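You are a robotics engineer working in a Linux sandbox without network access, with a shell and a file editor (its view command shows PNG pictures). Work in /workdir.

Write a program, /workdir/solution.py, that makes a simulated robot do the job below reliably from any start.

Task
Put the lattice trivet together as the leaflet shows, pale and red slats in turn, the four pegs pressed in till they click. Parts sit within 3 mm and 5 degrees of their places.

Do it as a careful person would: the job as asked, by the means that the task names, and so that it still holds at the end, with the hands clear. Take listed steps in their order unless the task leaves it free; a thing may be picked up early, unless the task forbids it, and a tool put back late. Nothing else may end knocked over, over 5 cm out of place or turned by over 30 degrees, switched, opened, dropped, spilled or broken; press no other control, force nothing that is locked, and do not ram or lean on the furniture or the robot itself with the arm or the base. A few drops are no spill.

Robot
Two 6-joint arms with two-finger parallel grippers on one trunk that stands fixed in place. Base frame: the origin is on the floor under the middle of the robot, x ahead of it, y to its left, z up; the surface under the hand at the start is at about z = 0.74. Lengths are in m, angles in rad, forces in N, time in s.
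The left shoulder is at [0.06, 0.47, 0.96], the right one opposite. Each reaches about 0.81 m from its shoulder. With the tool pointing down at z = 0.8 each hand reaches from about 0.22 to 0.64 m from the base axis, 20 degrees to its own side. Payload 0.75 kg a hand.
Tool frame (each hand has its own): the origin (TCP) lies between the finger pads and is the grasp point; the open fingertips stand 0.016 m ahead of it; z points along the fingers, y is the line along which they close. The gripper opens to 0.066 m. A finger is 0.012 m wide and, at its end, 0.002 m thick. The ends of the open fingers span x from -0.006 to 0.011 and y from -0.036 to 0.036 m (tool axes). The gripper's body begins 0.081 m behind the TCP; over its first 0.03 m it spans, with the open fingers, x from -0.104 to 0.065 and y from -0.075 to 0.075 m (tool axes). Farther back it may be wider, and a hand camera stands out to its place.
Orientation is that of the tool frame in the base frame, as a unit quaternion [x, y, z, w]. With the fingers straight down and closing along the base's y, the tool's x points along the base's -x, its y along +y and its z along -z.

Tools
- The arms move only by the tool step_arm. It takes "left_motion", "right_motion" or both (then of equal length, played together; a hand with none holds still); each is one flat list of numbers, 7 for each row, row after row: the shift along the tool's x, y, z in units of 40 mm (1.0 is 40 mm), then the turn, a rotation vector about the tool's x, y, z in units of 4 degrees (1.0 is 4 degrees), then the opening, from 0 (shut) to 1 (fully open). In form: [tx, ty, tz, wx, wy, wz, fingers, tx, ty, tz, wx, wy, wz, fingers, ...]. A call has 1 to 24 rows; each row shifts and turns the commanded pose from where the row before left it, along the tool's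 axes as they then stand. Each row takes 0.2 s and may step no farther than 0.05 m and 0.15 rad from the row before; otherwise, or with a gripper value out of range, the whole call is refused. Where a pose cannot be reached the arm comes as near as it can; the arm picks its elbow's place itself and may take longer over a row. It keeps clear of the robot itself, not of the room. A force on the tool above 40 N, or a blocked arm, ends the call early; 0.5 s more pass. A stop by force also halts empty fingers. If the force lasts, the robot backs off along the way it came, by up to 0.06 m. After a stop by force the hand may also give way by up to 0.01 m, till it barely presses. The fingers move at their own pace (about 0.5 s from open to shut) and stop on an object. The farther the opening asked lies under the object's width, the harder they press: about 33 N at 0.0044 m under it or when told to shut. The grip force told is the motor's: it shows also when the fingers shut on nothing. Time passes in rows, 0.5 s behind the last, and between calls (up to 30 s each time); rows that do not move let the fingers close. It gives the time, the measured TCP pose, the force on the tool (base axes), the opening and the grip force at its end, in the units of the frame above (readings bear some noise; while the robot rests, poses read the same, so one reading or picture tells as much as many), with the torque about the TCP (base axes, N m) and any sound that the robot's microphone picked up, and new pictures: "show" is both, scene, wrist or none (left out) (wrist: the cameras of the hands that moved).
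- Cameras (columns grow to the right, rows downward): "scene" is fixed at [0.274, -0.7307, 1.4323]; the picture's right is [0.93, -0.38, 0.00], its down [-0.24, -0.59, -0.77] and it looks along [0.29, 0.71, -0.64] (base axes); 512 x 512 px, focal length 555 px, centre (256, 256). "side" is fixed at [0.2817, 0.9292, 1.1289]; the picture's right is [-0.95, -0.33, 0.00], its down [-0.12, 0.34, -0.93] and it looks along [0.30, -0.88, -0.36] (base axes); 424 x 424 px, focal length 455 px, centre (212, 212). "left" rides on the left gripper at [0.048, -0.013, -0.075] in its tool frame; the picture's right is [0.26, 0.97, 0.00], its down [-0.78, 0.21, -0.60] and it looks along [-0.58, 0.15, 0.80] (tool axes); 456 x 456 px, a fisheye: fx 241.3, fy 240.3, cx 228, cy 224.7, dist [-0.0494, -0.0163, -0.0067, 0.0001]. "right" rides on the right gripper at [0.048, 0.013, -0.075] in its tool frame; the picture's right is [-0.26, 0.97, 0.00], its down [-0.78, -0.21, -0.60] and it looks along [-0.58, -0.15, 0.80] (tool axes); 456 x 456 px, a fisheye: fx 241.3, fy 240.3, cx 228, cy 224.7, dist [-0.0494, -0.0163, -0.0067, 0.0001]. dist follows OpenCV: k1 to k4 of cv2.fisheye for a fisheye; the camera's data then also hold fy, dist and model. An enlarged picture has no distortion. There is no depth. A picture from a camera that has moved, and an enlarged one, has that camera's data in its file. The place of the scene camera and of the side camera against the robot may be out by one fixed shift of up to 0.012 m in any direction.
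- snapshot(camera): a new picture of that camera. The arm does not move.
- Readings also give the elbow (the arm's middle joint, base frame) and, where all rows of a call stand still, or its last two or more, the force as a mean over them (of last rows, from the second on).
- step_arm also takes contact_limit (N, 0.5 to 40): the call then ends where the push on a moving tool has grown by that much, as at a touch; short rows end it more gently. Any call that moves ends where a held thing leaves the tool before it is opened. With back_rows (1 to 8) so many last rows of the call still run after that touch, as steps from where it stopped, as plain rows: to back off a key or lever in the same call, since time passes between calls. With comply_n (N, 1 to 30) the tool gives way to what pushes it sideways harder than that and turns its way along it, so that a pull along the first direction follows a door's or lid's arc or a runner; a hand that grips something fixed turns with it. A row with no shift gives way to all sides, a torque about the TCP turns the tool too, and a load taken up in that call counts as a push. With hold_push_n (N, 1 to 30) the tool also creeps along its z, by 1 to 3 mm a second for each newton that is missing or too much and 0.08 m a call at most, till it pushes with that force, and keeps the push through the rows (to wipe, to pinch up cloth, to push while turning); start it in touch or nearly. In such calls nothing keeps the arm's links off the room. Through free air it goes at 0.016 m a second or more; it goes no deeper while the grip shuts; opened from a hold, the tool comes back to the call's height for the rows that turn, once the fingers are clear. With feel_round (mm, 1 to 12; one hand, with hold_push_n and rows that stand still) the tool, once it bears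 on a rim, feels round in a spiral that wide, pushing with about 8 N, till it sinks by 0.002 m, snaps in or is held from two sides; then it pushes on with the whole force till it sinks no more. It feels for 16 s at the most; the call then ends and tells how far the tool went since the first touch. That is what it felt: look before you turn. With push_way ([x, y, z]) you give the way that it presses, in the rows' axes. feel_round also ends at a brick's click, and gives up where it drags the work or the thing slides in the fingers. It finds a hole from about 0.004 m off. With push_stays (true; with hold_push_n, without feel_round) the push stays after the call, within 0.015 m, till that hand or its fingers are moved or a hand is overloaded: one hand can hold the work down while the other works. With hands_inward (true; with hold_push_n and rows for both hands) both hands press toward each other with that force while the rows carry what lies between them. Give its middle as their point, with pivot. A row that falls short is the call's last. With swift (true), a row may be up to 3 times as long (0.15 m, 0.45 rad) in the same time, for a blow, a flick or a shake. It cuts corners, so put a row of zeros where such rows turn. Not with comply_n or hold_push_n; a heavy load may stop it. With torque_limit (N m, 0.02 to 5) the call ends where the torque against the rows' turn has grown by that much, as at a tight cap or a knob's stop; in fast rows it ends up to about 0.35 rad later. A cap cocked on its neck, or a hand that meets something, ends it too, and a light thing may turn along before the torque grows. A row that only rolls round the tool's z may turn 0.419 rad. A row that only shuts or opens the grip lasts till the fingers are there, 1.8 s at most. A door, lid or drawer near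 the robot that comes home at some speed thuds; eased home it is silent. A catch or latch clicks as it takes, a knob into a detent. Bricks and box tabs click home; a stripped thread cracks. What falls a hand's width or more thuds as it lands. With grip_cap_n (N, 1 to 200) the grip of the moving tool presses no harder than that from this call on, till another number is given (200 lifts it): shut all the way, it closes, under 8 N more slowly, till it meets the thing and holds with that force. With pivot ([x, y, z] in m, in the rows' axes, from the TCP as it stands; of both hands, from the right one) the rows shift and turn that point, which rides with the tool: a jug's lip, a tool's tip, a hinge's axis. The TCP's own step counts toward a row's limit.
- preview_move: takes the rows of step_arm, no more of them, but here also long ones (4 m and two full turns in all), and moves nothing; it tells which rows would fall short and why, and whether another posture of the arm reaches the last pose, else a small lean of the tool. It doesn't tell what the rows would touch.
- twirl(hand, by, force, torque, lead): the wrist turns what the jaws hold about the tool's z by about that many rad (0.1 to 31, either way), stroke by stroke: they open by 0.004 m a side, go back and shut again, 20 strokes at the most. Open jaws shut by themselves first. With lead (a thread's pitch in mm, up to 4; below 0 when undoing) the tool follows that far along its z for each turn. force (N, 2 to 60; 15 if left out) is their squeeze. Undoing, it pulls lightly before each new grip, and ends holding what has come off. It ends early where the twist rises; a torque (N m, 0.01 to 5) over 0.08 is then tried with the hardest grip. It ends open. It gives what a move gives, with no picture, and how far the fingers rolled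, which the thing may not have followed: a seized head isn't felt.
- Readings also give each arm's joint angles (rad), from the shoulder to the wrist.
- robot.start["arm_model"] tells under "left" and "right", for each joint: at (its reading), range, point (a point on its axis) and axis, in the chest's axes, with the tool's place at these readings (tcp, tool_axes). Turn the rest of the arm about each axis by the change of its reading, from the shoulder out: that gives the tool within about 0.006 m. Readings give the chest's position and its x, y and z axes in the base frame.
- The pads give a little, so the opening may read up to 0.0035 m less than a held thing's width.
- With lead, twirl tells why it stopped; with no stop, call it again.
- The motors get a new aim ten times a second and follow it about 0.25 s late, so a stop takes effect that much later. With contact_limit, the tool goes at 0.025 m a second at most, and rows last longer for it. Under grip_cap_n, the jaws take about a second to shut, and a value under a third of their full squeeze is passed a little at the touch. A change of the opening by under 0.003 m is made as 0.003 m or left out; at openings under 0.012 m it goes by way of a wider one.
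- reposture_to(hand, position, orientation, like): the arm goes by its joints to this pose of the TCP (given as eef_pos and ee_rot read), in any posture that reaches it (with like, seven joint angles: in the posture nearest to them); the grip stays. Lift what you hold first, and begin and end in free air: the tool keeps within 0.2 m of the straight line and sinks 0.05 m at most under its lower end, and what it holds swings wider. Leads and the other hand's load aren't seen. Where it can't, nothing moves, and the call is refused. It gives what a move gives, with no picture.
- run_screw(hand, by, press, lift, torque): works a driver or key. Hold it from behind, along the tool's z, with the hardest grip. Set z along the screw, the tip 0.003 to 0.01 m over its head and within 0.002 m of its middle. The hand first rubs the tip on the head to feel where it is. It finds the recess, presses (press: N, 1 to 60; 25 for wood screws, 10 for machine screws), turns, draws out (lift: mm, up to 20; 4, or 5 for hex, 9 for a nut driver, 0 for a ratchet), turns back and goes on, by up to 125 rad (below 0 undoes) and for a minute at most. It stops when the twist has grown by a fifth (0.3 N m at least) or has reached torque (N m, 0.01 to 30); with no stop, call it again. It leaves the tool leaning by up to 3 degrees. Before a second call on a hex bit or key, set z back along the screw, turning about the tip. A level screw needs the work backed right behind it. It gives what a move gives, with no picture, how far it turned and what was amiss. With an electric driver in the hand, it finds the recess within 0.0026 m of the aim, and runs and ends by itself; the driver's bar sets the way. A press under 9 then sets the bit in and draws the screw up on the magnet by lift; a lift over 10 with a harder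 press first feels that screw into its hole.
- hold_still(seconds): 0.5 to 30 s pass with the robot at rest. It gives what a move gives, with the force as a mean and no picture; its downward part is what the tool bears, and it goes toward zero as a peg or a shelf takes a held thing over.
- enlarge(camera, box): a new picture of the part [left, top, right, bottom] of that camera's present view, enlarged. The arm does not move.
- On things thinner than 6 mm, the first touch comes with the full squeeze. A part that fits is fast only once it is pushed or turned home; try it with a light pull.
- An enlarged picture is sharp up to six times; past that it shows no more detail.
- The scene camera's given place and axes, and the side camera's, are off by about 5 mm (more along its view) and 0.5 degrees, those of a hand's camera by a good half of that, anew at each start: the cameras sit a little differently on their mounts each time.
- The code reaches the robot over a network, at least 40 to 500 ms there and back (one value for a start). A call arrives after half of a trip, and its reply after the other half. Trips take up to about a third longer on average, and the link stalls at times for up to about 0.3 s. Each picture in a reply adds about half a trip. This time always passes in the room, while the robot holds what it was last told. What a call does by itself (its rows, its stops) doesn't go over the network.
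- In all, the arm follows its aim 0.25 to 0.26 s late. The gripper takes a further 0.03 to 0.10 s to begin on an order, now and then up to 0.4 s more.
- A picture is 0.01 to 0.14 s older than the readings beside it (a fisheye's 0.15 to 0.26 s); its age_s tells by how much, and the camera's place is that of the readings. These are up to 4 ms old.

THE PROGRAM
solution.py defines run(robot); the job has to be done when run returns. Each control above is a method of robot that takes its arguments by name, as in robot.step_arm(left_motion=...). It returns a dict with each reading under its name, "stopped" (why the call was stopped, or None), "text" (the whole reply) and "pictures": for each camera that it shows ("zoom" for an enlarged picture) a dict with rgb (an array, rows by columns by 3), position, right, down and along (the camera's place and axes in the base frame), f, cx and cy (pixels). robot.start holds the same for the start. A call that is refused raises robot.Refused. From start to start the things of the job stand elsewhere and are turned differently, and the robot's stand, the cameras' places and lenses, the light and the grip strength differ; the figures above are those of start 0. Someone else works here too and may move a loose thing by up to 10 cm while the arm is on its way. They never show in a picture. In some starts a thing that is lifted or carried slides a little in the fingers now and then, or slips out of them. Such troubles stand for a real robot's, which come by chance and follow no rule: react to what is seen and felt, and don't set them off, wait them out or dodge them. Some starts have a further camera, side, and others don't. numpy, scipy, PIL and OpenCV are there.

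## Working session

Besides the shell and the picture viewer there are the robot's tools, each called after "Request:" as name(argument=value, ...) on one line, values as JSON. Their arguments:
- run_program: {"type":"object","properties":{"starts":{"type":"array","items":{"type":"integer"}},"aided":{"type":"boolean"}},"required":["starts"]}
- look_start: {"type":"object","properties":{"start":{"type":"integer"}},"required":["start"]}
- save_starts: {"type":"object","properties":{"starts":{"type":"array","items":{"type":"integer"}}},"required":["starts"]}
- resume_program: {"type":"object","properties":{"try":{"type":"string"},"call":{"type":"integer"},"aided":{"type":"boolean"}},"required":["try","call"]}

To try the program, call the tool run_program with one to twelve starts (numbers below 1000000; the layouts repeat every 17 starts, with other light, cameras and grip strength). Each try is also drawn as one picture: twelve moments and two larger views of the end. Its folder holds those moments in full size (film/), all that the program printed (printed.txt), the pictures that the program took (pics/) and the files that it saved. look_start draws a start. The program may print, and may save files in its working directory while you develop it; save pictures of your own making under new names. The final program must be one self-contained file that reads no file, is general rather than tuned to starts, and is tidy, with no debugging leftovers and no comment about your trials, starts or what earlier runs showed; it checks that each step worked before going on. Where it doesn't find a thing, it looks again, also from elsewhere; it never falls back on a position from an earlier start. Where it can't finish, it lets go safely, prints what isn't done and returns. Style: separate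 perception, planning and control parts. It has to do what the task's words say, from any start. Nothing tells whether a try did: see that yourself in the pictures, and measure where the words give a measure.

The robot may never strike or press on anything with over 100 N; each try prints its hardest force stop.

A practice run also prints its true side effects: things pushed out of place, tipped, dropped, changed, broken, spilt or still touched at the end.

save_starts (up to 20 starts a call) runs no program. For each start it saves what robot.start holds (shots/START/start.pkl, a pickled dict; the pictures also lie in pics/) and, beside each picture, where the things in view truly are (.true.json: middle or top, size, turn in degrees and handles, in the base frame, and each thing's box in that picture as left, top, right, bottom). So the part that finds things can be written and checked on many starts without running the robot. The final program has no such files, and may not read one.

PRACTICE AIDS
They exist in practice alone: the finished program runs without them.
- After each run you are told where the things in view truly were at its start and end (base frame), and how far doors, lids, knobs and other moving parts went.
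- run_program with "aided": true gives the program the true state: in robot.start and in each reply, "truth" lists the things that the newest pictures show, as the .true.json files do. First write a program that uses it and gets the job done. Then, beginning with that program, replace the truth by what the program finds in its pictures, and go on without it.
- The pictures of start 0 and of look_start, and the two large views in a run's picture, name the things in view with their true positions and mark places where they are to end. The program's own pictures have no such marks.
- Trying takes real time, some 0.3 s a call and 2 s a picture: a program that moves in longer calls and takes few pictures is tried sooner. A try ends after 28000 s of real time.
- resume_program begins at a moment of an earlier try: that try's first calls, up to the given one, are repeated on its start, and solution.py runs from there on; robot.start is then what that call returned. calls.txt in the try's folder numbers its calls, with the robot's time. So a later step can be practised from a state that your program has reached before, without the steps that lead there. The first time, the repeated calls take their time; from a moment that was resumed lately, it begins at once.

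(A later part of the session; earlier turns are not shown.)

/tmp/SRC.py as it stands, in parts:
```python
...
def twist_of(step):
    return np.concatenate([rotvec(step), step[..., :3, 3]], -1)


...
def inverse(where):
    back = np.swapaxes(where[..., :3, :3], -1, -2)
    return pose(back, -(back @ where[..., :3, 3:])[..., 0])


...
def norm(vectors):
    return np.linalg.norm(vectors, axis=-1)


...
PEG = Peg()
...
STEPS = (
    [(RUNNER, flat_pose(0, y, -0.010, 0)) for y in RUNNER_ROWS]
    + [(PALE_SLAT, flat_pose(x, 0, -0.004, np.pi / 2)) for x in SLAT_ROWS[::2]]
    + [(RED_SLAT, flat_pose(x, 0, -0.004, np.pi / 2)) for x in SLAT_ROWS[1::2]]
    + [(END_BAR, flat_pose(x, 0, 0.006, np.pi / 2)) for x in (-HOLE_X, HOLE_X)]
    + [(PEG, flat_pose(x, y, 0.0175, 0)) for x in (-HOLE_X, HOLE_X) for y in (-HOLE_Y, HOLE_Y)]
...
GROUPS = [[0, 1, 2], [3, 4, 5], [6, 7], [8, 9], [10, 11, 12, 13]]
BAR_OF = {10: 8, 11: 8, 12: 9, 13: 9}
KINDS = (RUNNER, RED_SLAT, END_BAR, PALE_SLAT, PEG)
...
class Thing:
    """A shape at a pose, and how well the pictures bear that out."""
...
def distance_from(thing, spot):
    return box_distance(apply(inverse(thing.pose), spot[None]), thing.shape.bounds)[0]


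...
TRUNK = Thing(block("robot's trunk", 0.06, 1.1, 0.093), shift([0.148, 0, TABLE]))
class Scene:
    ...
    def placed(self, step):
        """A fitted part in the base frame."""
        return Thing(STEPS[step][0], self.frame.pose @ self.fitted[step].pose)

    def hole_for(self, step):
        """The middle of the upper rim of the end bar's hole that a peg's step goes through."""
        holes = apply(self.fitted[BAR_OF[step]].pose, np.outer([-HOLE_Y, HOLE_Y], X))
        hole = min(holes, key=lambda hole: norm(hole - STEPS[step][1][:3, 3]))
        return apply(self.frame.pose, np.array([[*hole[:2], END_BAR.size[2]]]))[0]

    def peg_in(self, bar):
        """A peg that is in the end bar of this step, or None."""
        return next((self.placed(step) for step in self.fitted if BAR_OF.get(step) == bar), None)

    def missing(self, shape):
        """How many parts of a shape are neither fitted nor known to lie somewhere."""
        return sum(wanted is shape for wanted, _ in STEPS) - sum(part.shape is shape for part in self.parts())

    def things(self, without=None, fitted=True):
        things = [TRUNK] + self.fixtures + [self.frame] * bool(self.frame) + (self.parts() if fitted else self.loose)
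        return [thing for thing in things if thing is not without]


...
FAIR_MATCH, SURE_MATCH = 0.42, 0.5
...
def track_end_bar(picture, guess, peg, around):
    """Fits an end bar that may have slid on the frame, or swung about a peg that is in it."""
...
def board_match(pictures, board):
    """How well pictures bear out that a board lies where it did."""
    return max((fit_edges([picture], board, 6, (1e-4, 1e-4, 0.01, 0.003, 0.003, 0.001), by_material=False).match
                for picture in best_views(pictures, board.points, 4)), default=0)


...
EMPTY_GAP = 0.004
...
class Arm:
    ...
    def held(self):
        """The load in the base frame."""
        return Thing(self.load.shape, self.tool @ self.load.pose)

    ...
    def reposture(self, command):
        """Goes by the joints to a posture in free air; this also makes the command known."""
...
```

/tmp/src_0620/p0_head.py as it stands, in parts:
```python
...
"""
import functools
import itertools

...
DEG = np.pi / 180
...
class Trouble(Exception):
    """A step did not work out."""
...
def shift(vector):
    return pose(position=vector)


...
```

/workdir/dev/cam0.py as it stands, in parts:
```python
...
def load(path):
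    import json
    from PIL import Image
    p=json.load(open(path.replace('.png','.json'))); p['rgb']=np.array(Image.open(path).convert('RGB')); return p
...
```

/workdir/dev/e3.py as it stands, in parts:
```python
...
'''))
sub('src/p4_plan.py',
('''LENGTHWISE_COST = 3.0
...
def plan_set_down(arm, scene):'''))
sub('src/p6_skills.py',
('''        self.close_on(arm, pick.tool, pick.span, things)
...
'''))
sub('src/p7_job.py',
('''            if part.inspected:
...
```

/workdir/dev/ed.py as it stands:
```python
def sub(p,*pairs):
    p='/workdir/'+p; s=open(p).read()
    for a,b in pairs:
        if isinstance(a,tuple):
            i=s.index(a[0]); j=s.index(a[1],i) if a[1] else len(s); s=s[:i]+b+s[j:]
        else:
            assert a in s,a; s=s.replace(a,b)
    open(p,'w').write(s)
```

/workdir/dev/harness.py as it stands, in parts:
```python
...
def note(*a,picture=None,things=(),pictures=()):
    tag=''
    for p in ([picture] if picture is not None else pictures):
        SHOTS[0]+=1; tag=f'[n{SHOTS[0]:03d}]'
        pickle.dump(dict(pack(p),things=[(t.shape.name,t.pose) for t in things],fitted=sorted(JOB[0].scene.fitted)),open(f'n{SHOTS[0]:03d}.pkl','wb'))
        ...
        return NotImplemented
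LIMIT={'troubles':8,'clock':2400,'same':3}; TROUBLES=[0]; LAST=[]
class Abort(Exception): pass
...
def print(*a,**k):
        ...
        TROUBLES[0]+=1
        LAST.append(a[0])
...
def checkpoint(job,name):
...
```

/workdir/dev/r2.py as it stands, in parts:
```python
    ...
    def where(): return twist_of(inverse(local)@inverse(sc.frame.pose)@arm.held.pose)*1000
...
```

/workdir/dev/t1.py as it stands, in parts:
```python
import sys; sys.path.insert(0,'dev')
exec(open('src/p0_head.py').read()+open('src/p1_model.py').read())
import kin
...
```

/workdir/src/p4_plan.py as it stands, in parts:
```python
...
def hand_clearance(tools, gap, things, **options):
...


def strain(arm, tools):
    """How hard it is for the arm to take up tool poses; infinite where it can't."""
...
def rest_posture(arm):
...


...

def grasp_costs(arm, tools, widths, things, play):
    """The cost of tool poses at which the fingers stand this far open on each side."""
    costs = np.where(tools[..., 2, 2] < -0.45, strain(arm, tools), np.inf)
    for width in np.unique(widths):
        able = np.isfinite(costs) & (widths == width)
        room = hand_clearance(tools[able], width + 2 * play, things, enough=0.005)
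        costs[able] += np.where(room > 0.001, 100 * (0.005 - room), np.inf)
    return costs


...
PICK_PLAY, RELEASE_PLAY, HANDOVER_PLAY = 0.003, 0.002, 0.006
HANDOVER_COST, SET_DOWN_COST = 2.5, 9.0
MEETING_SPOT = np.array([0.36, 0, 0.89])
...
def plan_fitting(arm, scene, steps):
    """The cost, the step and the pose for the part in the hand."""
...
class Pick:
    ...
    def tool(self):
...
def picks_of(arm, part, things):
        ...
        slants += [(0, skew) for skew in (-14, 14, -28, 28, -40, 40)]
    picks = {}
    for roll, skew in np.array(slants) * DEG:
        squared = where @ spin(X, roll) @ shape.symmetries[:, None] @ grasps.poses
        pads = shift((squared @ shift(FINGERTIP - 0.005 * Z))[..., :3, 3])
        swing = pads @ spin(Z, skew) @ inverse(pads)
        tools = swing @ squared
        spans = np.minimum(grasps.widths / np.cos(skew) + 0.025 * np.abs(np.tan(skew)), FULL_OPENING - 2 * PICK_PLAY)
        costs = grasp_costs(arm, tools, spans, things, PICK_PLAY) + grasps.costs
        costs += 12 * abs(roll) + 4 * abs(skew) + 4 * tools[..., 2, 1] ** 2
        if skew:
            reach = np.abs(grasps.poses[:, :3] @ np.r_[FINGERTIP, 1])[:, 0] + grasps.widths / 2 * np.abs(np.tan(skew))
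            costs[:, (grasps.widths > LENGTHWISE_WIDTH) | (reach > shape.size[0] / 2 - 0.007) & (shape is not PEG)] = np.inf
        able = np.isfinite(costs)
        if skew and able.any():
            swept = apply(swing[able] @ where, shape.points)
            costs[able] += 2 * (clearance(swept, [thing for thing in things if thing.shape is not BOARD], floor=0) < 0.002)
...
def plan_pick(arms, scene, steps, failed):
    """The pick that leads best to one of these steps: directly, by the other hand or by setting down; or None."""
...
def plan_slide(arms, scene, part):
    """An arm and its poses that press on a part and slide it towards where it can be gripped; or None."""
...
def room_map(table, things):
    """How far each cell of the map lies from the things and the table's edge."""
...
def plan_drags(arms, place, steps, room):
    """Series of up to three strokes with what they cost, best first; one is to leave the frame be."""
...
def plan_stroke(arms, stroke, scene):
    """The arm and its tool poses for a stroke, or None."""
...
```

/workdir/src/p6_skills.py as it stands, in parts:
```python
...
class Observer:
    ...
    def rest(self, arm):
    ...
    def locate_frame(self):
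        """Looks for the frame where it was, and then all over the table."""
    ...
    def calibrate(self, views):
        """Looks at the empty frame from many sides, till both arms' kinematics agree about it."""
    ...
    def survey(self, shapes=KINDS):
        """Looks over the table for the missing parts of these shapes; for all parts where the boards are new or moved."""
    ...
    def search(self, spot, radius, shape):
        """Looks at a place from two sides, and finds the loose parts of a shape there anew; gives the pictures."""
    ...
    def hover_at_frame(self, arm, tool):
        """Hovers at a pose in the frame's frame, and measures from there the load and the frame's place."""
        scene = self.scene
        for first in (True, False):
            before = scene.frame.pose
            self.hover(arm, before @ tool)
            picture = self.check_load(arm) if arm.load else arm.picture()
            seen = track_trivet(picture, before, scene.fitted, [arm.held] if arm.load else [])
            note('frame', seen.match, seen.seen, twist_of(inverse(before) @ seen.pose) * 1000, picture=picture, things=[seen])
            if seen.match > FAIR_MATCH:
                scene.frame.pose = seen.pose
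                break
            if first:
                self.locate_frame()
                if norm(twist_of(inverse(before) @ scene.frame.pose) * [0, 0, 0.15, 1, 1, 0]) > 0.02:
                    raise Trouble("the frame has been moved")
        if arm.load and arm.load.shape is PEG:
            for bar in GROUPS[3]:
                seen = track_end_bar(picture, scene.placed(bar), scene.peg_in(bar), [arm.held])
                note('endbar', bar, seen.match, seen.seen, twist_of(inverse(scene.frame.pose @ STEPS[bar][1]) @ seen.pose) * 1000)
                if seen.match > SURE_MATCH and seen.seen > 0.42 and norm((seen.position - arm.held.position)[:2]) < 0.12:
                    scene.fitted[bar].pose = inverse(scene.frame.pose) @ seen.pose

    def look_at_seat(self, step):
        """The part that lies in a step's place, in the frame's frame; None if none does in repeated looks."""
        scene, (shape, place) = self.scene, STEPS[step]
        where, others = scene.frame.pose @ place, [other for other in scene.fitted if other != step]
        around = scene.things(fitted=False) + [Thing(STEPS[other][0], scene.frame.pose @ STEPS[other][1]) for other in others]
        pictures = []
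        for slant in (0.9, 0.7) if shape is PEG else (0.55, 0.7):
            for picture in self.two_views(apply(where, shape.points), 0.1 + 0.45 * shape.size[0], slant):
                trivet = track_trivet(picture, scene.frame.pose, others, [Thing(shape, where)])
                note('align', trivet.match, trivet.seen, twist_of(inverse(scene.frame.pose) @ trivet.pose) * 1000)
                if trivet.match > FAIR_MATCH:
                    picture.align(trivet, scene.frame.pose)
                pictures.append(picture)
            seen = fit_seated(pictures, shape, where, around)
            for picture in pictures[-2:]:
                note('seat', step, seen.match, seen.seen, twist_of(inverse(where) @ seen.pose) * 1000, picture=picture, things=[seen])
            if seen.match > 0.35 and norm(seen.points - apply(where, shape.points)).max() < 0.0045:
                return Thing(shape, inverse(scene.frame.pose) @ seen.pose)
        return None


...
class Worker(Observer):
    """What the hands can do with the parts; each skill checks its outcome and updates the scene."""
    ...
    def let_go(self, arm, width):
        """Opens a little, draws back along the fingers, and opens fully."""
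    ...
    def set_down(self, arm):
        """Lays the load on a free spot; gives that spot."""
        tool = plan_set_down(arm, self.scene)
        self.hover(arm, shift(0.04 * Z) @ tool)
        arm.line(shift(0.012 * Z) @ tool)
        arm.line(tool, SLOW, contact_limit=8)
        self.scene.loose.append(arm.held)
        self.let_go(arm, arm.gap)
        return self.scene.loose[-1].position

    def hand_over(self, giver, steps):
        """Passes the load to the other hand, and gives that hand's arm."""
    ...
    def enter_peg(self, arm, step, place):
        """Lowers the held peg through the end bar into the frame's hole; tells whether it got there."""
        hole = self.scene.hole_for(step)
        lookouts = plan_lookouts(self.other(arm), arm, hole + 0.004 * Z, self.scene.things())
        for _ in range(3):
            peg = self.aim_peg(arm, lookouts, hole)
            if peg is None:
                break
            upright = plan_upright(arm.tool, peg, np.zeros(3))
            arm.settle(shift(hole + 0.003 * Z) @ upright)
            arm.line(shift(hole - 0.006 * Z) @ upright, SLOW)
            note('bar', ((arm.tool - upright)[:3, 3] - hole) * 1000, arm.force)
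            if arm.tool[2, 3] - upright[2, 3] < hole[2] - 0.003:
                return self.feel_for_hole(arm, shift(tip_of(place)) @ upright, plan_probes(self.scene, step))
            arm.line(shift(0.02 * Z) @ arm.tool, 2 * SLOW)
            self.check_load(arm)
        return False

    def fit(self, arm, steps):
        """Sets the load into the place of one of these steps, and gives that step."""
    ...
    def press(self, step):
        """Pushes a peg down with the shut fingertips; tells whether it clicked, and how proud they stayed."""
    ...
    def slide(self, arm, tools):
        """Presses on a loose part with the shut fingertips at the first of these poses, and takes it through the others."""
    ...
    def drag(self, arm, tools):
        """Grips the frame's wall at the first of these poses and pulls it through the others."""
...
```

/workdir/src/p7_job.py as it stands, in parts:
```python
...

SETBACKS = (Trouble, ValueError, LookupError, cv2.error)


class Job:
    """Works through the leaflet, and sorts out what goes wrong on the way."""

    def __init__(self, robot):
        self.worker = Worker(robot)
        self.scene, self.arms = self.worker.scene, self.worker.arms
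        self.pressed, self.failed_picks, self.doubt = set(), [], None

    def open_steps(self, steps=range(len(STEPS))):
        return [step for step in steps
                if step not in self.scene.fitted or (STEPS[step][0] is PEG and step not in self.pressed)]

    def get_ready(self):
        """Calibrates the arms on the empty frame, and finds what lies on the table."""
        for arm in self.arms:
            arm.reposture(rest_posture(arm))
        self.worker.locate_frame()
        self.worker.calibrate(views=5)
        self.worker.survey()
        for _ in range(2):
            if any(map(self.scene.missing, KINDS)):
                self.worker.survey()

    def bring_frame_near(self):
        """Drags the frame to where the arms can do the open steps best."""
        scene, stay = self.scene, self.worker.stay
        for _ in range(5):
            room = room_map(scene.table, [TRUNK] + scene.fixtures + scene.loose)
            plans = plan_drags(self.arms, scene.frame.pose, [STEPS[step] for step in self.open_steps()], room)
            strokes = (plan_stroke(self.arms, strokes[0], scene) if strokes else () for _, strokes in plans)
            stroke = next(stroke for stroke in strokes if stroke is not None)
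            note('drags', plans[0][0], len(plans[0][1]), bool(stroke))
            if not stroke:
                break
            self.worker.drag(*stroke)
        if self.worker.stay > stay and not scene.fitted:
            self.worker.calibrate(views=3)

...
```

```bash
cd /workdir/dev; cat > e4.py <<'EOF'
from ed import sub
sub('src/p4_plan.py',
(('def grasp_costs(','# ====='),'''def grasp_costs(arm, tools, widths, things, play, tight_cost=np.inf):
    """The cost of tool poses at which the fingers stand this far open on each side; tight ones may brush things."""
    costs = np.where(tools[..., 2, 2] < -0.45, strain(arm, tools), np.inf)
    for width in np.unique(widths):
        able = np.isfinite(costs) & (widths == width)
        room = hand_clearance(tools[able], width + 2 * play, things, enough=0.005)
        costs[able] += np.select([room > 0.001, room > -0.001], [100 * (0.005 - room), tight_cost - 500 * room], np.inf)
    return costs


'''),
('''grasp_costs(arm, tools, spans, things, PICK_PLAY) + grasps.costs''','''grasp_costs(arm, tools, spans, things, PICK_PLAY, TIGHT_COST) + grasps.costs'''),
('''HANDOVER_COST, SET_DOWN_COST = 2.5, 9.0''','''HANDOVER_COST, TIGHT_COST, SET_DOWN_COST, SLIDE_COST = 2.5, 6.0, 9.0, 12.0'''))
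sub('src/p6_skills.py',
('''        hole = self.scene.hole_for(step)
''','''        hole = self.scene.hole_for(step)
        self.scene.fitted[BAR_OF[step]].inspected = False
'''),
('''        """Lays the load on a free spot; gives that spot."""''','''        """Lays the load on a free spot; gives it as it should lie there."""'''),
('''        return self.scene.loose[-1].position
''','''        return self.scene.loose[-1]
'''))
sub('src/p7_job.py',
(('SETBACKS =',None),'''SETBACKS = (Trouble, ValueError, LookupError, cv2.error)
MOST_TRIES = 12


class Job:
    """Works through the leaflet, and sorts out what goes wrong on the way.

    The doubt is a part that has to be looked for if the step in hand should fail.
    """

    def __init__(self, robot):
        self.worker = Worker(robot)
        self.scene, self.arms = self.worker.scene, self.worker.arms
        self.pressed, self.failed_picks, self.doubt = set(), [], None

    def open_steps(self, steps=range(len(STEPS))):
        return [step for step in steps
                if step not in self.scene.fitted or (STEPS[step][0] is PEG and step not in self.pressed)]

    def get_ready(self):
        """Calibrates the arms on the empty frame, and finds what lies on the table."""
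        for arm in self.arms:
            arm.reposture(rest_posture(arm))
        self.worker.locate_frame()
        self.worker.calibrate(views=5)
        for _ in range(2):
            if any(map(self.scene.missing, KINDS)):
                self.worker.survey()

    def bring_frame_near(self):
        """Drags the frame to where the arms can do the open steps best."""
        scene, stay = self.scene, self.worker.stay
        for _ in range(5):
            room = room_map(scene.table, [TRUNK] + scene.fixtures + scene.loose)
            plans = plan_drags(self.arms, scene.frame.pose, [STEPS[step] for step in self.open_steps()], room)
            strokes = (plan_stroke(self.arms, strokes[0], scene) if strokes else () for _, strokes in plans)
            stroke = next(stroke for stroke in strokes if stroke is not None)
            note('drags', plans[0][0], len(plans[0][1]), bool(stroke))
            if not stroke:
                break
            self.worker.drag(*stroke)
        if self.worker.stay > stay and not scene.fitted:
            self.worker.calibrate(views=3)

    def choose_pick(self, steps):
        """The best pick for these steps, of a part that is known well enough."""
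        scene, shape = self.scene, STEPS[steps[0]][0]
        if not any(part.shape is shape for part in scene.loose):
            self.worker.survey([shape])
        for _ in range(6):
            parts = [part for part in scene.loose if part.shape is shape]
            if not parts:
                raise Trouble(f"no {shape.name} is in sight")
            pick = plan_pick(self.arms, scene, steps, self.failed_picks)
            part = pick.part if pick else min(parts, key=lambda part: part.inspected)
            if not part.inspected and (shape is PEG or not pick or pick.cost > TIGHT_COST):
                self.worker.search(part.position, 0.045, shape)
            elif (pick and pick.cost < SLIDE_COST) or not self.dislodge(part):
                break
        if not pick or pick.part not in scene.loose:
            raise Trouble(f"the {shape.name} can't be gripped where it lies")
        return pick

    def dislodge(self, part):
        """Slides a part that is hard to grip where it lies, and finds it again; tells whether there was a way."""
        part.inspected, slide = False, plan_slide(self.arms, self.scene, part)
        if slide:
            arm, tools = slide
            note('SLIDE', part.shape.name, arm.side, part.position * 1000, (tools[-1] - tools[0])[:3, 3] * 1000)
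            self.doubt = part
            self.worker.slide(arm, tools)
            part.pose = shift((tools[-1] - tools[0])[:3, 3] / 2) @ part.pose
            self.recover()
        return bool(slide)

    def confirm(self, step):
        """Counts a step's part as fitted only if it is seen to lie in its place."""
        self.doubt = self.scene.placed(step)
        part = self.worker.look_at_seat(step)
        if part:
            self.scene.fitted[step] = part
        elif not self.scene.peg_in(step):
            del self.scene.fitted[step]
            self.pressed.discard(step)
            raise Trouble(f"the {STEPS[step][0].name} does not lie in its place")
        self.scene.fitted[step].inspected, self.doubt = True, None

    def fit_one(self, steps):
        """Takes a part to the place of one of these steps."""
        worker, pick = self.worker, self.choose_pick(steps)
        arm, self.doubt = pick.arm, pick.part
        note('PICK', pick.part.shape.name, arm.side, pick.part.position * 1000, pick.cost, pick.width, pick.span, np.arccos(-pick.tool[2, 2].clip(-1, 1)) / DEG, pick.load.position * 1000)
        self.failed_picks.append(pick.tool)
        worker.pick(pick)
        for _ in range(3):
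            if not np.isfinite(plan_fitting(arm, self.scene, steps)[0]):
                arm = worker.hand_over(arm, steps)
        worker.fit(arm, steps)
        self.failed_picks.pop()
        self.doubt = None

    def press_home(self, step):
        """Presses a standing peg till it clicks; one that won't go down counts as loose again."""
        scene = self.scene
        for _ in range(2):
            clicked, proud = self.worker.press(step)
            if clicked or proud < 0.005:
                self.pressed.add(step)
                scene.fitted[step].inspected = clicked
                return
        self.doubt = Thing(PEG, shift((proud - 0.0015) * Z) @ scene.placed(step).pose)
        del scene.fitted[step]
        scene.loose.append(self.doubt)
        raise Trouble("the peg does not click in")

    def free_hands(self):
        """Sets down what the hands hold; notes where a part may lie that is no longer known."""
        for arm in self.arms:
            if arm.load and arm.gap < EMPTY_GAP:
                self.doubt, arm.load = arm.held, None
            if arm.load:
                self.doubt = self.worker.set_down(arm)
            if arm.opening < 1:
                self.worker.let_go(arm, arm.gap)

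    def recover(self):
        """Gets the hands free, and looks for the part in doubt: close by, then farther around."""
        self.free_hands()
        if self.doubt:
            scene, shape, spot, self.doubt = self.scene, self.doubt.shape, self.doubt.position, None
            pictures = self.worker.search(spot, 0.05, shape)
            near = [board for board in scene.fixtures[:2] if distance_from(board, spot) < 0.08]
            note('boards', [board_match(pictures, board) for board in near])
            if any(board_match(pictures, board) < FAIR_MATCH for board in near):
                self.worker.survey([shape])
            if scene.missing(shape):
                self.worker.search(spot, 0.14, shape)

    def unchecked(self):
        """The fitted steps that have not been looked at since they were done or touched."""
        return [step for step, part in self.scene.fitted.items() if not part.inspected]

    def advance(self):
        """Does the next thing: presses a standing peg, checks what was done last, or fits another part."""
        standing = [step for step in self.open_steps() if step in self.scene.fitted]
        if standing:
            self.press_home(standing[0])
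        elif self.unchecked():
            self.confirm(self.unchecked()[0])
        else:
            self.fit_one(self.next_steps())

    def next_steps(self):
        return next(filter(None, map(self.open_steps, GROUPS)), [])

    def assemble(self):
        failures, troubled = collections.Counter(), True
        while self.open_steps() or self.unchecked():
            try:
                if troubled:
                    self.recover()
                    self.bring_frame_near()
                troubled = False
                checkpoint(self, self.next_steps())
                self.advance()
            except SETBACKS as trouble:
                note('TROUBLE', trouble, '' if isinstance(trouble, Trouble) else traceback.format_exc())
                troubled, stage = True, len(self.open_steps())
                failures[stage] += 1
                if failures[stage] == MOST_TRIES:
                    raise
                print(f"Trying again: {trouble}.")
                if failures[stage] % 4 == 0 and stage:
                    shape = STEPS[self.next_steps()[0]][0]
                    self.free_hands()
                    self.scene.loose, self.doubt = [part for part in self.scene.loose if part.shape is not shape], None
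                    self.worker.survey([shape])

    def finish(self):
        self.free_hands()
        for arm in self.arms:
            self.worker.rest(arm)


def persist(action, tries=3):
    """Runs an action, again after a setback; tells whether it got through."""
    for _ in range(tries):
        try:
            action()
            return True
        except SETBACKS as trouble:
            note('TROUBLE', trouble, '' if isinstance(trouble, Trouble) else traceback.format_exc())
            print(f"Setback: {trouble}.")
    return False


def run(robot):
    job = Job(robot)
    if persist(job.get_ready):
        persist(job.assemble, tries=1)
    persist(job.finish)
    left = [STEPS[step][0].name for step in job.open_steps() + job.unchecked()]
    print("Not done: " + ", ".join(left) + "." if left else "The trivet is put together.")
'''))
sub('src/p0_head.py',('import functools\n','import collections\nimport functools\n'))
EOF
python3 e4.py; python3 -c "from lib import *"; python3 t5.py 2>&1 | tail
```

```text
0 end bar [ 656. -289.  755.] 93 cost 4.8 [(np.float64(0.028), np.float64(4.8)), (np.float64(0.028), np.float64(5.0)), (np.float64(0.028), np.float64(5.0))] 0.1
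7 red slat [ 577. -253.  745.] -179 cost 13.0 [(np.float64(0.032), np.float64(13.0)), (np.float64(0.032), np.float64(13.0)), (np.float64(0.032), np.float64(13.1))] 0.1
7 peg [736. 301. 746.] -135 cost inf [] 0.1
   slide ('left', array([-0.32, 44.  ,  0.  ]), np.float64(34.99999999999998), array([0.73, 0.3 , 0.77])) 2.5
   then [(np.float64(0.018), np.float64(9.6), 36), (np.float64(0.018), np.float64(10.6), 31)]
```

```bash
cd /workdir/dev; cat > e5.py <<'EOF'
from ed import sub
sub('src/p7_job.py',
(('    def assemble(self','    def finish('),'''    def start_over(self):
        """Forgets where the parts for the next steps lie, and looks for them all over the table."""
        for shape in {STEPS[step][0] for step in self.next_steps()}:
            self.scene.loose = [part for part in self.scene.loose if part.shape is not shape]
            self.worker.survey([shape])

    def assemble(self):
        failures, troubled = collections.Counter(), True
        while self.open_steps() or self.unchecked():
            stage = len(self.open_steps())
            try:
                if troubled:
                    self.recover()
                    if failures[stage] % 4 == 3:
                        self.start_over()
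                    self.bring_frame_near()
                troubled = False
                checkpoint(self, self.next_steps())
                self.advance()
            except SETBACKS as trouble:
                note('TROUBLE', trouble, '' if isinstance(trouble, Trouble) else traceback.format_exc())
                troubled, failures[stage] = True, failures[stage] + 1
                if failures[stage] == MOST_TRIES:
                    raise
                print(f"Trying again: {trouble}.")

'''))
sub('src/p6_skills.py',
(('            for bar in GROUPS[3]:\n','    def look_at_seat'),'''            bar = min(GROUPS[3], key=lambda bar: norm(scene.placed(bar).position - arm.held.position))
            seen = track_end_bar(picture, scene.placed(bar), scene.peg_in(bar), [arm.held])
            note('endbar', bar, seen.match, seen.seen, twist_of(inverse(scene.frame.pose @ STEPS[bar][1]) @ seen.pose) * 1000)
            if seen.match > SURE_MATCH and seen.seen > 0.42:
                scene.fitted[bar].pose = inverse(scene.frame.pose) @ seen.pose

'''))
sub('dev/harness.py',("LIMIT={'troubles':8,'clock':2400,'same':3}","LIMIT={'troubles':12,'clock':3800,'same':5}"))
EOF
python3 e5.py; python3 -c "from lib import *"; cat > st.py <<'EOF'
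import sys,re
for run in sys.argv[1:]:
    o=[]
    for l in open(f'/workdir/runs/{run}/notes.txt'):
        w=l.split(); v=re.findall(r'\[([^\]]*)\]',l)
        if len(w)<2: continue
        if w[1]=='fit' and w[2]!='peg': o.append(' |'+w[2][:2]+w[-4]+w[-2][0]+w[-1].split('.')[0]+':')
        elif w[1]=='TROUBLE': o.append('!')
        elif w[1]=='stage': o.append((' ' if w[2]=='0' else '~')+str(round(float(w[3]))))
        elif w[1]=='down': o.append(' d'+str(round(float(w[3]))))
    print(run.split('start')[1],''.join(o))
EOF
cd ..; python3 build.py dev/harness.py
```

```text
(no output)
```

Request:
run_program(starts=[7,0])

```text
start 7: the program ran to its end; ended at 2572 s after 1159 calls; force stops 0; side effects: none; picture: runs/041_start7/film.png
truly, at the start (base frame, m): trivet frame middle [0.494, -0.085, 0.752], turned 7.0 degrees; long dark runner middle [0.407, 0.072, 0.759], turned -166.0 degrees; long dark runner middle [0.535, 0.145, 0.76], turned 0.0 degrees; long dark runner middle [0.535, 0.189, 0.76], turned 0.0 degrees; pale slat middle [0.677, -0.439, 0.763], turned -24.0 degrees; red slat middle [0.533, -0.391, 0.763], turned -88.0 degrees; pale slat middle [0.378, -0.28, 0.763], turned -172.0 degrees; red slat middle [0.573, -0.254, 0.746], turned 0.0 degrees; pale slat middle [0.487, -0.392, 0.763], turned -88.0 degrees; end bar middle [0.55, 0.239, 0.756], turned -90.0 degrees; end bar middle [0.701, -0.356, 0.755], turned -92.0 degrees; brass peg middle [0.484, 0.35, 0.747], turned 84.0 degrees; brass peg middle [0.577, 0.058, 0.747], turned -108.0 degrees; brass peg middle [0.745, 0.308, 0.747], turned -41.0 degrees; brass peg middle [0.552, 0.353, 0.747], turned 43.0 degrees; runner board middle [0.55, 0.197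, 0.759], turned -90.0 degrees
truly, at the end (base frame, m): trivet frame middle [0.392, -0.196, 0.752], turned -49.0 degrees; long dark runner middle [0.393, -0.196, 0.755], turned -49.0 degrees; long dark runner middle [0.426, -0.166, 0.755], turned -49.0 degrees; long dark runner middle [0.359, -0.226, 0.755], turned -49.0 degrees; pale slat middle [0.441, -0.324, 0.771], turned 1.0 degrees; red slat middle [0.554, -0.532, 0.763], turned -59.0 degrees; pale slat middle [0.393, -0.196, 0.761], turned -139.0 degrees; red slat middle [0.613, -0.262, 0.746], turned 20.0 degrees; pale slat middle [0.336, -0.131, 0.761], turned 42.0 degrees; end bar middle [0.55, 0.239, 0.756], turned -90.0 degrees; end bar middle [0.684, -0.418, 0.755], turned -62.0 degrees; brass peg middle [0.484, 0.35, 0.747], turned 84.0 degrees; brass peg middle [0.577, 0.058, 0.747], turned -108.0 degrees; brass peg middle [0.745, 0.308, 0.747], turned -41.0 degrees; brass peg middle [0.552, 0.353, 0.747], turned 43.0 degrees; slat board middle [0.553, -0.535, 0.745], turned -58.0 degrees
Trying again: the pale slat does not lie in its place.
Trying again: the pale slat does not go into its place.
Trying again: the frame has been moved.
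Trying again: the boards with the parts are not in sight.
Trying again: no pale slat is in sight.
Trying again: no pale slat is in sight.
Trying again: no pale slat is in sight.
Trying again: the boards with the parts are not in sight.
Trying again: the fingers missed their hold.
Trying again: no pale slat is in sight.
Trying again: the boards with the parts are not in sight.
Trying again: no pale slat is in sight.
Setback: the fingers missed their hold.
Not done: pale slat, red slat, red slat, end bar, end bar, peg, peg, peg, peg.
clock 2572 calls 1159 cpu 438

start 0: the program ran to its end; ended at 1704 s after 778 calls; force stops 0; side effects: none; picture: runs/041_start0/film.png
truly, at the start (base frame, m): trivet frame middle [0.514, 0.015, 0.752], turned -166.0 degrees; long dark runner middle [0.535, 0.201, 0.76], turned 0.0 degrees; long dark runner middle [0.523, 0.256, 0.76], turned 177.0 degrees; long dark runner middle [0.535, 0.289, 0.76], turned 0.0 degrees; pale slat middle [0.409, -0.301, 0.763], turned -88.0 degrees; red slat middle [0.547, -0.296, 0.763], turned -88.0 degrees; pale slat middle [0.727, -0.32, 0.746], turned -90.0 degrees; red slat middle [0.61, -0.308, 0.763], turned 91.0 degrees; pale slat middle [0.501, -0.298, 0.763], turned -88.0 degrees; end bar middle [0.55, 0.339, 0.756], turned -90.0 degrees; end bar middle [0.654, -0.292, 0.756], turned 2.0 degrees; brass peg middle [0.396, 0.437, 0.747], turned 60.0 degrees; brass peg middle [0.52, 0.395, 0.77], turned 90.0 degrees; brass peg middle [0.736, 0.424, 0.747], turned 30.0 degrees; brass peg middle [0.676, 0.434, 0.747], turned 0.0 degrees; runner board middle [0.55, 0.297, 0.759], turned -90.0 degrees
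truly, at the end (base frame, m): trivet frame middle [0.385, -0.007, 0.752], turned 161.0 degrees; long dark runner middle [0.4, 0.035, 0.755], turned -19.0 degrees; long dark runner middle [0.369, -0.05, 0.755], turned 161.0 degrees; long dark runner middle [0.384, -0.007, 0.755], turned 161.0 degrees; pale slat middle [0.303, 0.021, 0.761], turned -110.0 degrees; red slat middle [0.547, -0.296, 0.763], turned -88.0 degrees; pale slat middle [0.727, -0.32, 0.746], turned -90.0 degrees; red slat middle [0.61, -0.308, 0.763], turned 91.0 degrees; pale slat middle [0.384, -0.008, 0.761], turned -110.0 degrees; end bar middle [0.55, 0.339, 0.756], turned -90.0 degrees; end bar middle [0.654, -0.292, 0.756], turned 2.0 degrees; brass peg middle [0.396, 0.437, 0.747], turned 60.0 degrees; brass peg middle [0.52, 0.395, 0.77], turned 90.0 degrees; brass peg middle [0.736, 0.424, 0.747], turned 30.0 degrees; brass peg middle [0.676, 0.434, 0.747], turned 0.0 degrees; slat board middle [0.544, -0.296, 0.745], turned -88.0 degrees
Setback: reposture_to was refused: it found no way there; nothing moved.
Trying again: no pale slat is in sight.
Trying again: no pale slat is in sight.
Trying again: no pale slat is in sight.
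Trying again: no pale slat is in sight.
Trying again: no pale slat is in sight.
ABORT troubles
clock 1704 calls 778 cpu 308
```

```bash
cd /workdir; python3 dev/st.py 041_start7 041_start0; grep -E "TROUBLE|PICK|SLIDE|found|boards|drags|seat" runs/041_start7/notes.txt | cut -c1-230 | head -60
```

```text
7  |ru2l25: 22 14 12~11 11~11~11~6 1 d1 |ru1r16: 22 16 10 5 1 d1 |ru0l23: 21 16 15~12 7 3 d5 |pa4r1: 11 5 1 d-2 |pa3r3: 15 10 6 0 d-2 |pa5r21: 13 10 6 4 3 d5! |pa5r2: 12 9 4 3 d12 |pa5r7: 13 11~11~11~10 9~6 4~5 d14 |pa5r11: 14 10 7 6~6~6~6 |pa5r17: 13 10 6 5~5 d14!!!!!!!!!!!!!
0 ! |ru2l1: 23 15 8 2 d3 |ru1l6: 20 16 9 5 1 d1 |ru0l18: 20 14 9 6 0 d0 |pa3r0: 12 4 -3 d-1 |pa4r1: 9 1 d1!!!!!
#80  found [('run', 410, 71, 759, 10, 0.66), ('run', 538, 146, 761, 1, 0.64), ('run', 538, 190, 760, 1, 0.62), ('red', 537, -390, 762, 1, 0.72), ('red', 577, -253, 745, 88, 0.49), ('end', 705, -354, 754, 6, 0.78), ('end', 552, 240
#80  drags 4.256 1 True
#96  drags 3.617 0 False
#119  PICK runner left [538.8 146.9 761.5] 0.286 0.012 0.012 23.648 [20.3 -0.  22.9]
#170 [n021] seat 2 0.657 0.641 [-6.3  3.5  1.8 -0.3 -0.  -0.1]
#170 [n022] seat 2 0.657 0.641 [-6.3  3.5  1.8 -0.3 -0.  -0.1]
#170  PICK runner right [410.5  72.  759.7] 0.410 0.012 0.012 23.900 [21.6 -0.  20.7]
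#203 [n028] seat 1 0.689 0.851 [ 4.6  1.4  0.2  0.1 -0.6  0.7]
#203 [n029] seat 1 0.689 0.851 [ 4.6  1.4  0.2  0.1 -0.6  0.7]
#203  PICK runner left [538.4 190.6 760.9] 0.549 0.012 0.012 24.317 [-54.6  -0.   40.4]
#243 [n035] seat 0 0.658 0.759 [-3.5  3.4  1.4  0.  -0.6  0.6]
#243 [n036] seat 0 0.658 0.759 [-3.5  3.4  1.4  0.  -0.6  0.6]
#243  PICK pale slat right [ 382.3 -280.1  761.7] 0.121 0.012 0.012 0.161 [25. -0. 16.]
#273 [n042] seat 4 0.796 0.734 [16.3  6.5  0.4 -0.3 -0.1 -0.1]
#273 [n043] seat 4 0.796 0.734 [16.3  6.5  0.4 -0.3 -0.1 -0.1]
#273  PICK pale slat right [ 491.  -392.2  762.7] 0.136 0.012 0.012 3.453 [25. -0. 16.]
#305 [n049] seat 3 0.744 0.769 [22.8  2.8 -2.1  0.7  0.  -0. ]
#305 [n050] seat 3 0.744 0.769 [22.8  2.8 -2.1  0.7  0.  -0. ]
#305  PICK pale slat right [ 682.  -438.3  762.5] 0.260 0.012 0.012 18.198 [21.7 -0.  23.8]
#337 [n056] seat 5 0.808 0.786 [17.8 -3.8  5.9 -1.7 -0.1  6.7]
#337 [n057] seat 5 0.808 0.786 [17.8 -3.8  5.9 -1.7 -0.1  6.7]
#344 [n058] seat 5 0.816 0.786 [19.8 -1.4  6.9 -1.7 -0.   6.7]
#344 [n059] seat 5 0.816 0.786 [19.8 -1.4  6.9 -1.7 -0.   6.7]
#344  TROUBLE the pale slat does not lie in its place 
#351  boards []
#351  drags 0.922 0 False
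#351  PICK pale slat right [ 435.3 -143.7  767.7] 0.125 0.012 0.012 0.975 [25. -0. 16.]
#447  TROUBLE the pale slat does not go into its place 
#461  boards [np.float64(0.25662921759831825)]
#501  found [('red', 537, -390, 762, 1, 0.72), ('red', 577, -253, 745, 88, 0.49), ('end', 705, -354, 754, 6, 0.78), ('end', 552, 240, 756, 1, 0.69), ('peg', 739, 301, 748, 78, 0.5), ('peg', 483, 339, 748, 78, 0.49), ('peg', 593, 5
#516  drags 0.894 1 True
#525  TROUBLE the frame has been moved 
#525  drags 0.850 0 False
#564  TROUBLE the boards with the parts are not in sight 
#603  found [('red', 537, -390, 762, 1, 0.72), ('red', 577, -253, 745, 88, 0.49), ('end', 705, -354, 754, 6, 0.78), ('end', 552, 240, 756, 1, 0.69), ('peg', 739, 301, 748, 78, 0.5), ('peg', 483, 339, 748, 78, 0.49), ('peg', 593, 5
#610  drags 0.850 0 False
#649  found [('red', 537, -390, 762, 1, 0.72), ('red', 577, -253, 745, 88, 0.49), ('end', 705, -354, 754, 6, 0.78), ('end', 552, 240, 756, 1, 0.69), ('peg', 739, 301, 748, 78, 0.5), ('peg', 483, 339, 748, 78, 0.49), ('peg', 593, 5
#665  TROUBLE no pale slat is in sight 
#665  drags 0.850 0 False
#704  found [('red', 537, -390, 762, 1, 0.72), ('red', 577, -253, 745, 88, 0.49), ('end', 705, -354, 754, 6, 0.78), ('end', 552, 240, 756, 1, 0.69), ('peg', 739, 301, 748, 78, 0.5), ('peg', 483, 339, 748, 78, 0.49), ('peg', 593, 5
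#711  TROUBLE no pale slat is in sight 
#711  drags 0.850 0 False
#749  boards moved [array([ 534.4, -390.8,  740. ]), array([554.1, 198.1, 740. ]), array([552.5, 297. , 750. ]), array([552.8, 199.3, 740. ]), array([ 581.7, -538.8,  740. ]), array([551.6, 297.2, 750. ])]
#749  found [('red', 594, -275, 744, 89, 0.81), ('red', 559, -529, 763, 1, 0.69), ('end', 689, -416, 753, 5, 0.74), ('end', 552, 240, 757, 0, 0.61), ('peg', 483, 338, 751, 78, 0.61), ('peg', 737, 301, 748, 77, 0.5), ('peg', 591, 5
#749  TROUBLE no pale slat is in sight 
#749  drags 0.666 1 True
#763  drags 0.066 0 False
#802  TROUBLE the boards with the parts are not in sight 
#841  found [('red', 594, -275, 744, 89, 0.81), ('red', 559, -529, 763, 1, 0.69), ('end', 689, -416, 753, 5, 0.74), ('end', 552, 240, 757, 0, 0.61), ('peg', 483, 338, 751, 78, 0.61), ('peg', 737, 301, 748, 77, 0.5), ('peg', 591, 5
#855  drags 0.066 0 False
#894  found [('red', 594, -275, 744, 89, 0.81), ('red', 559, -529, 763, 1, 0.69), ('end', 689, -416, 753, 5, 0.74), ('end', 552, 240, 757, 0, 0.61), ('peg', 483, 338, 751, 78, 0.61), ('peg', 737, 301, 748, 77, 0.5), ('peg', 591, 5
#894  PICK pale slat right [ 422.8 -561.2  769.6] 0.132 0.012 0.012 3.054 [25. -0. 16.]
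#904  TROUBLE the fingers missed their hold 
#911  boards [np.float64(0.19092034215750336)]
#951  boards moved [array([552.8, 199.3, 740. ]), array([ 581.7, -538.8,  740. ]), array([551.6, 297.2, 750. ]), array([553.4, 198.6, 740. ]), array([484.1, 443.9, 740. ]), array([551.2, 296.4, 750. ])]
#951  found [('red', 616, -260, 745, 89, 0.72), ('end', 551, 240, 756, 1, 0.73), ('end', 689, -416, 746, 1, 0.65), ('peg', 737, 301, 750, 74, 0.5), ('peg', 652, 311, 748, 79, 0.47), ('peg', 483, 339, 751, 78, 0.28), ('peg', 591, 5
#966  drags 0.066 0 False
#1008  boards moved [array([553.4, 198.6, 740. ]), array([484.1, 443.9, 740. ]), array([551.2, 296.4, 750. ]), array([552.5, 199.3, 740. ]), array([ 578.4, -551.5,  740. ]), array([551.5, 297.2, 750. ])]
#1008  found [('red', 558, -530, 762, 1, 0.87), ('red', 617, -259, 744, 89, 0.83), ('end', 551, 240, 756, 1, 0.64), ('end', 688, -416, 753, 3, 0.6), ('peg', 483, 339, 750, 76, 0.56), ('peg', 591, 55, 749, 75, 0.64), ('peg', 740, 3
#1015  TROUBLE no pale slat is in sight 
```

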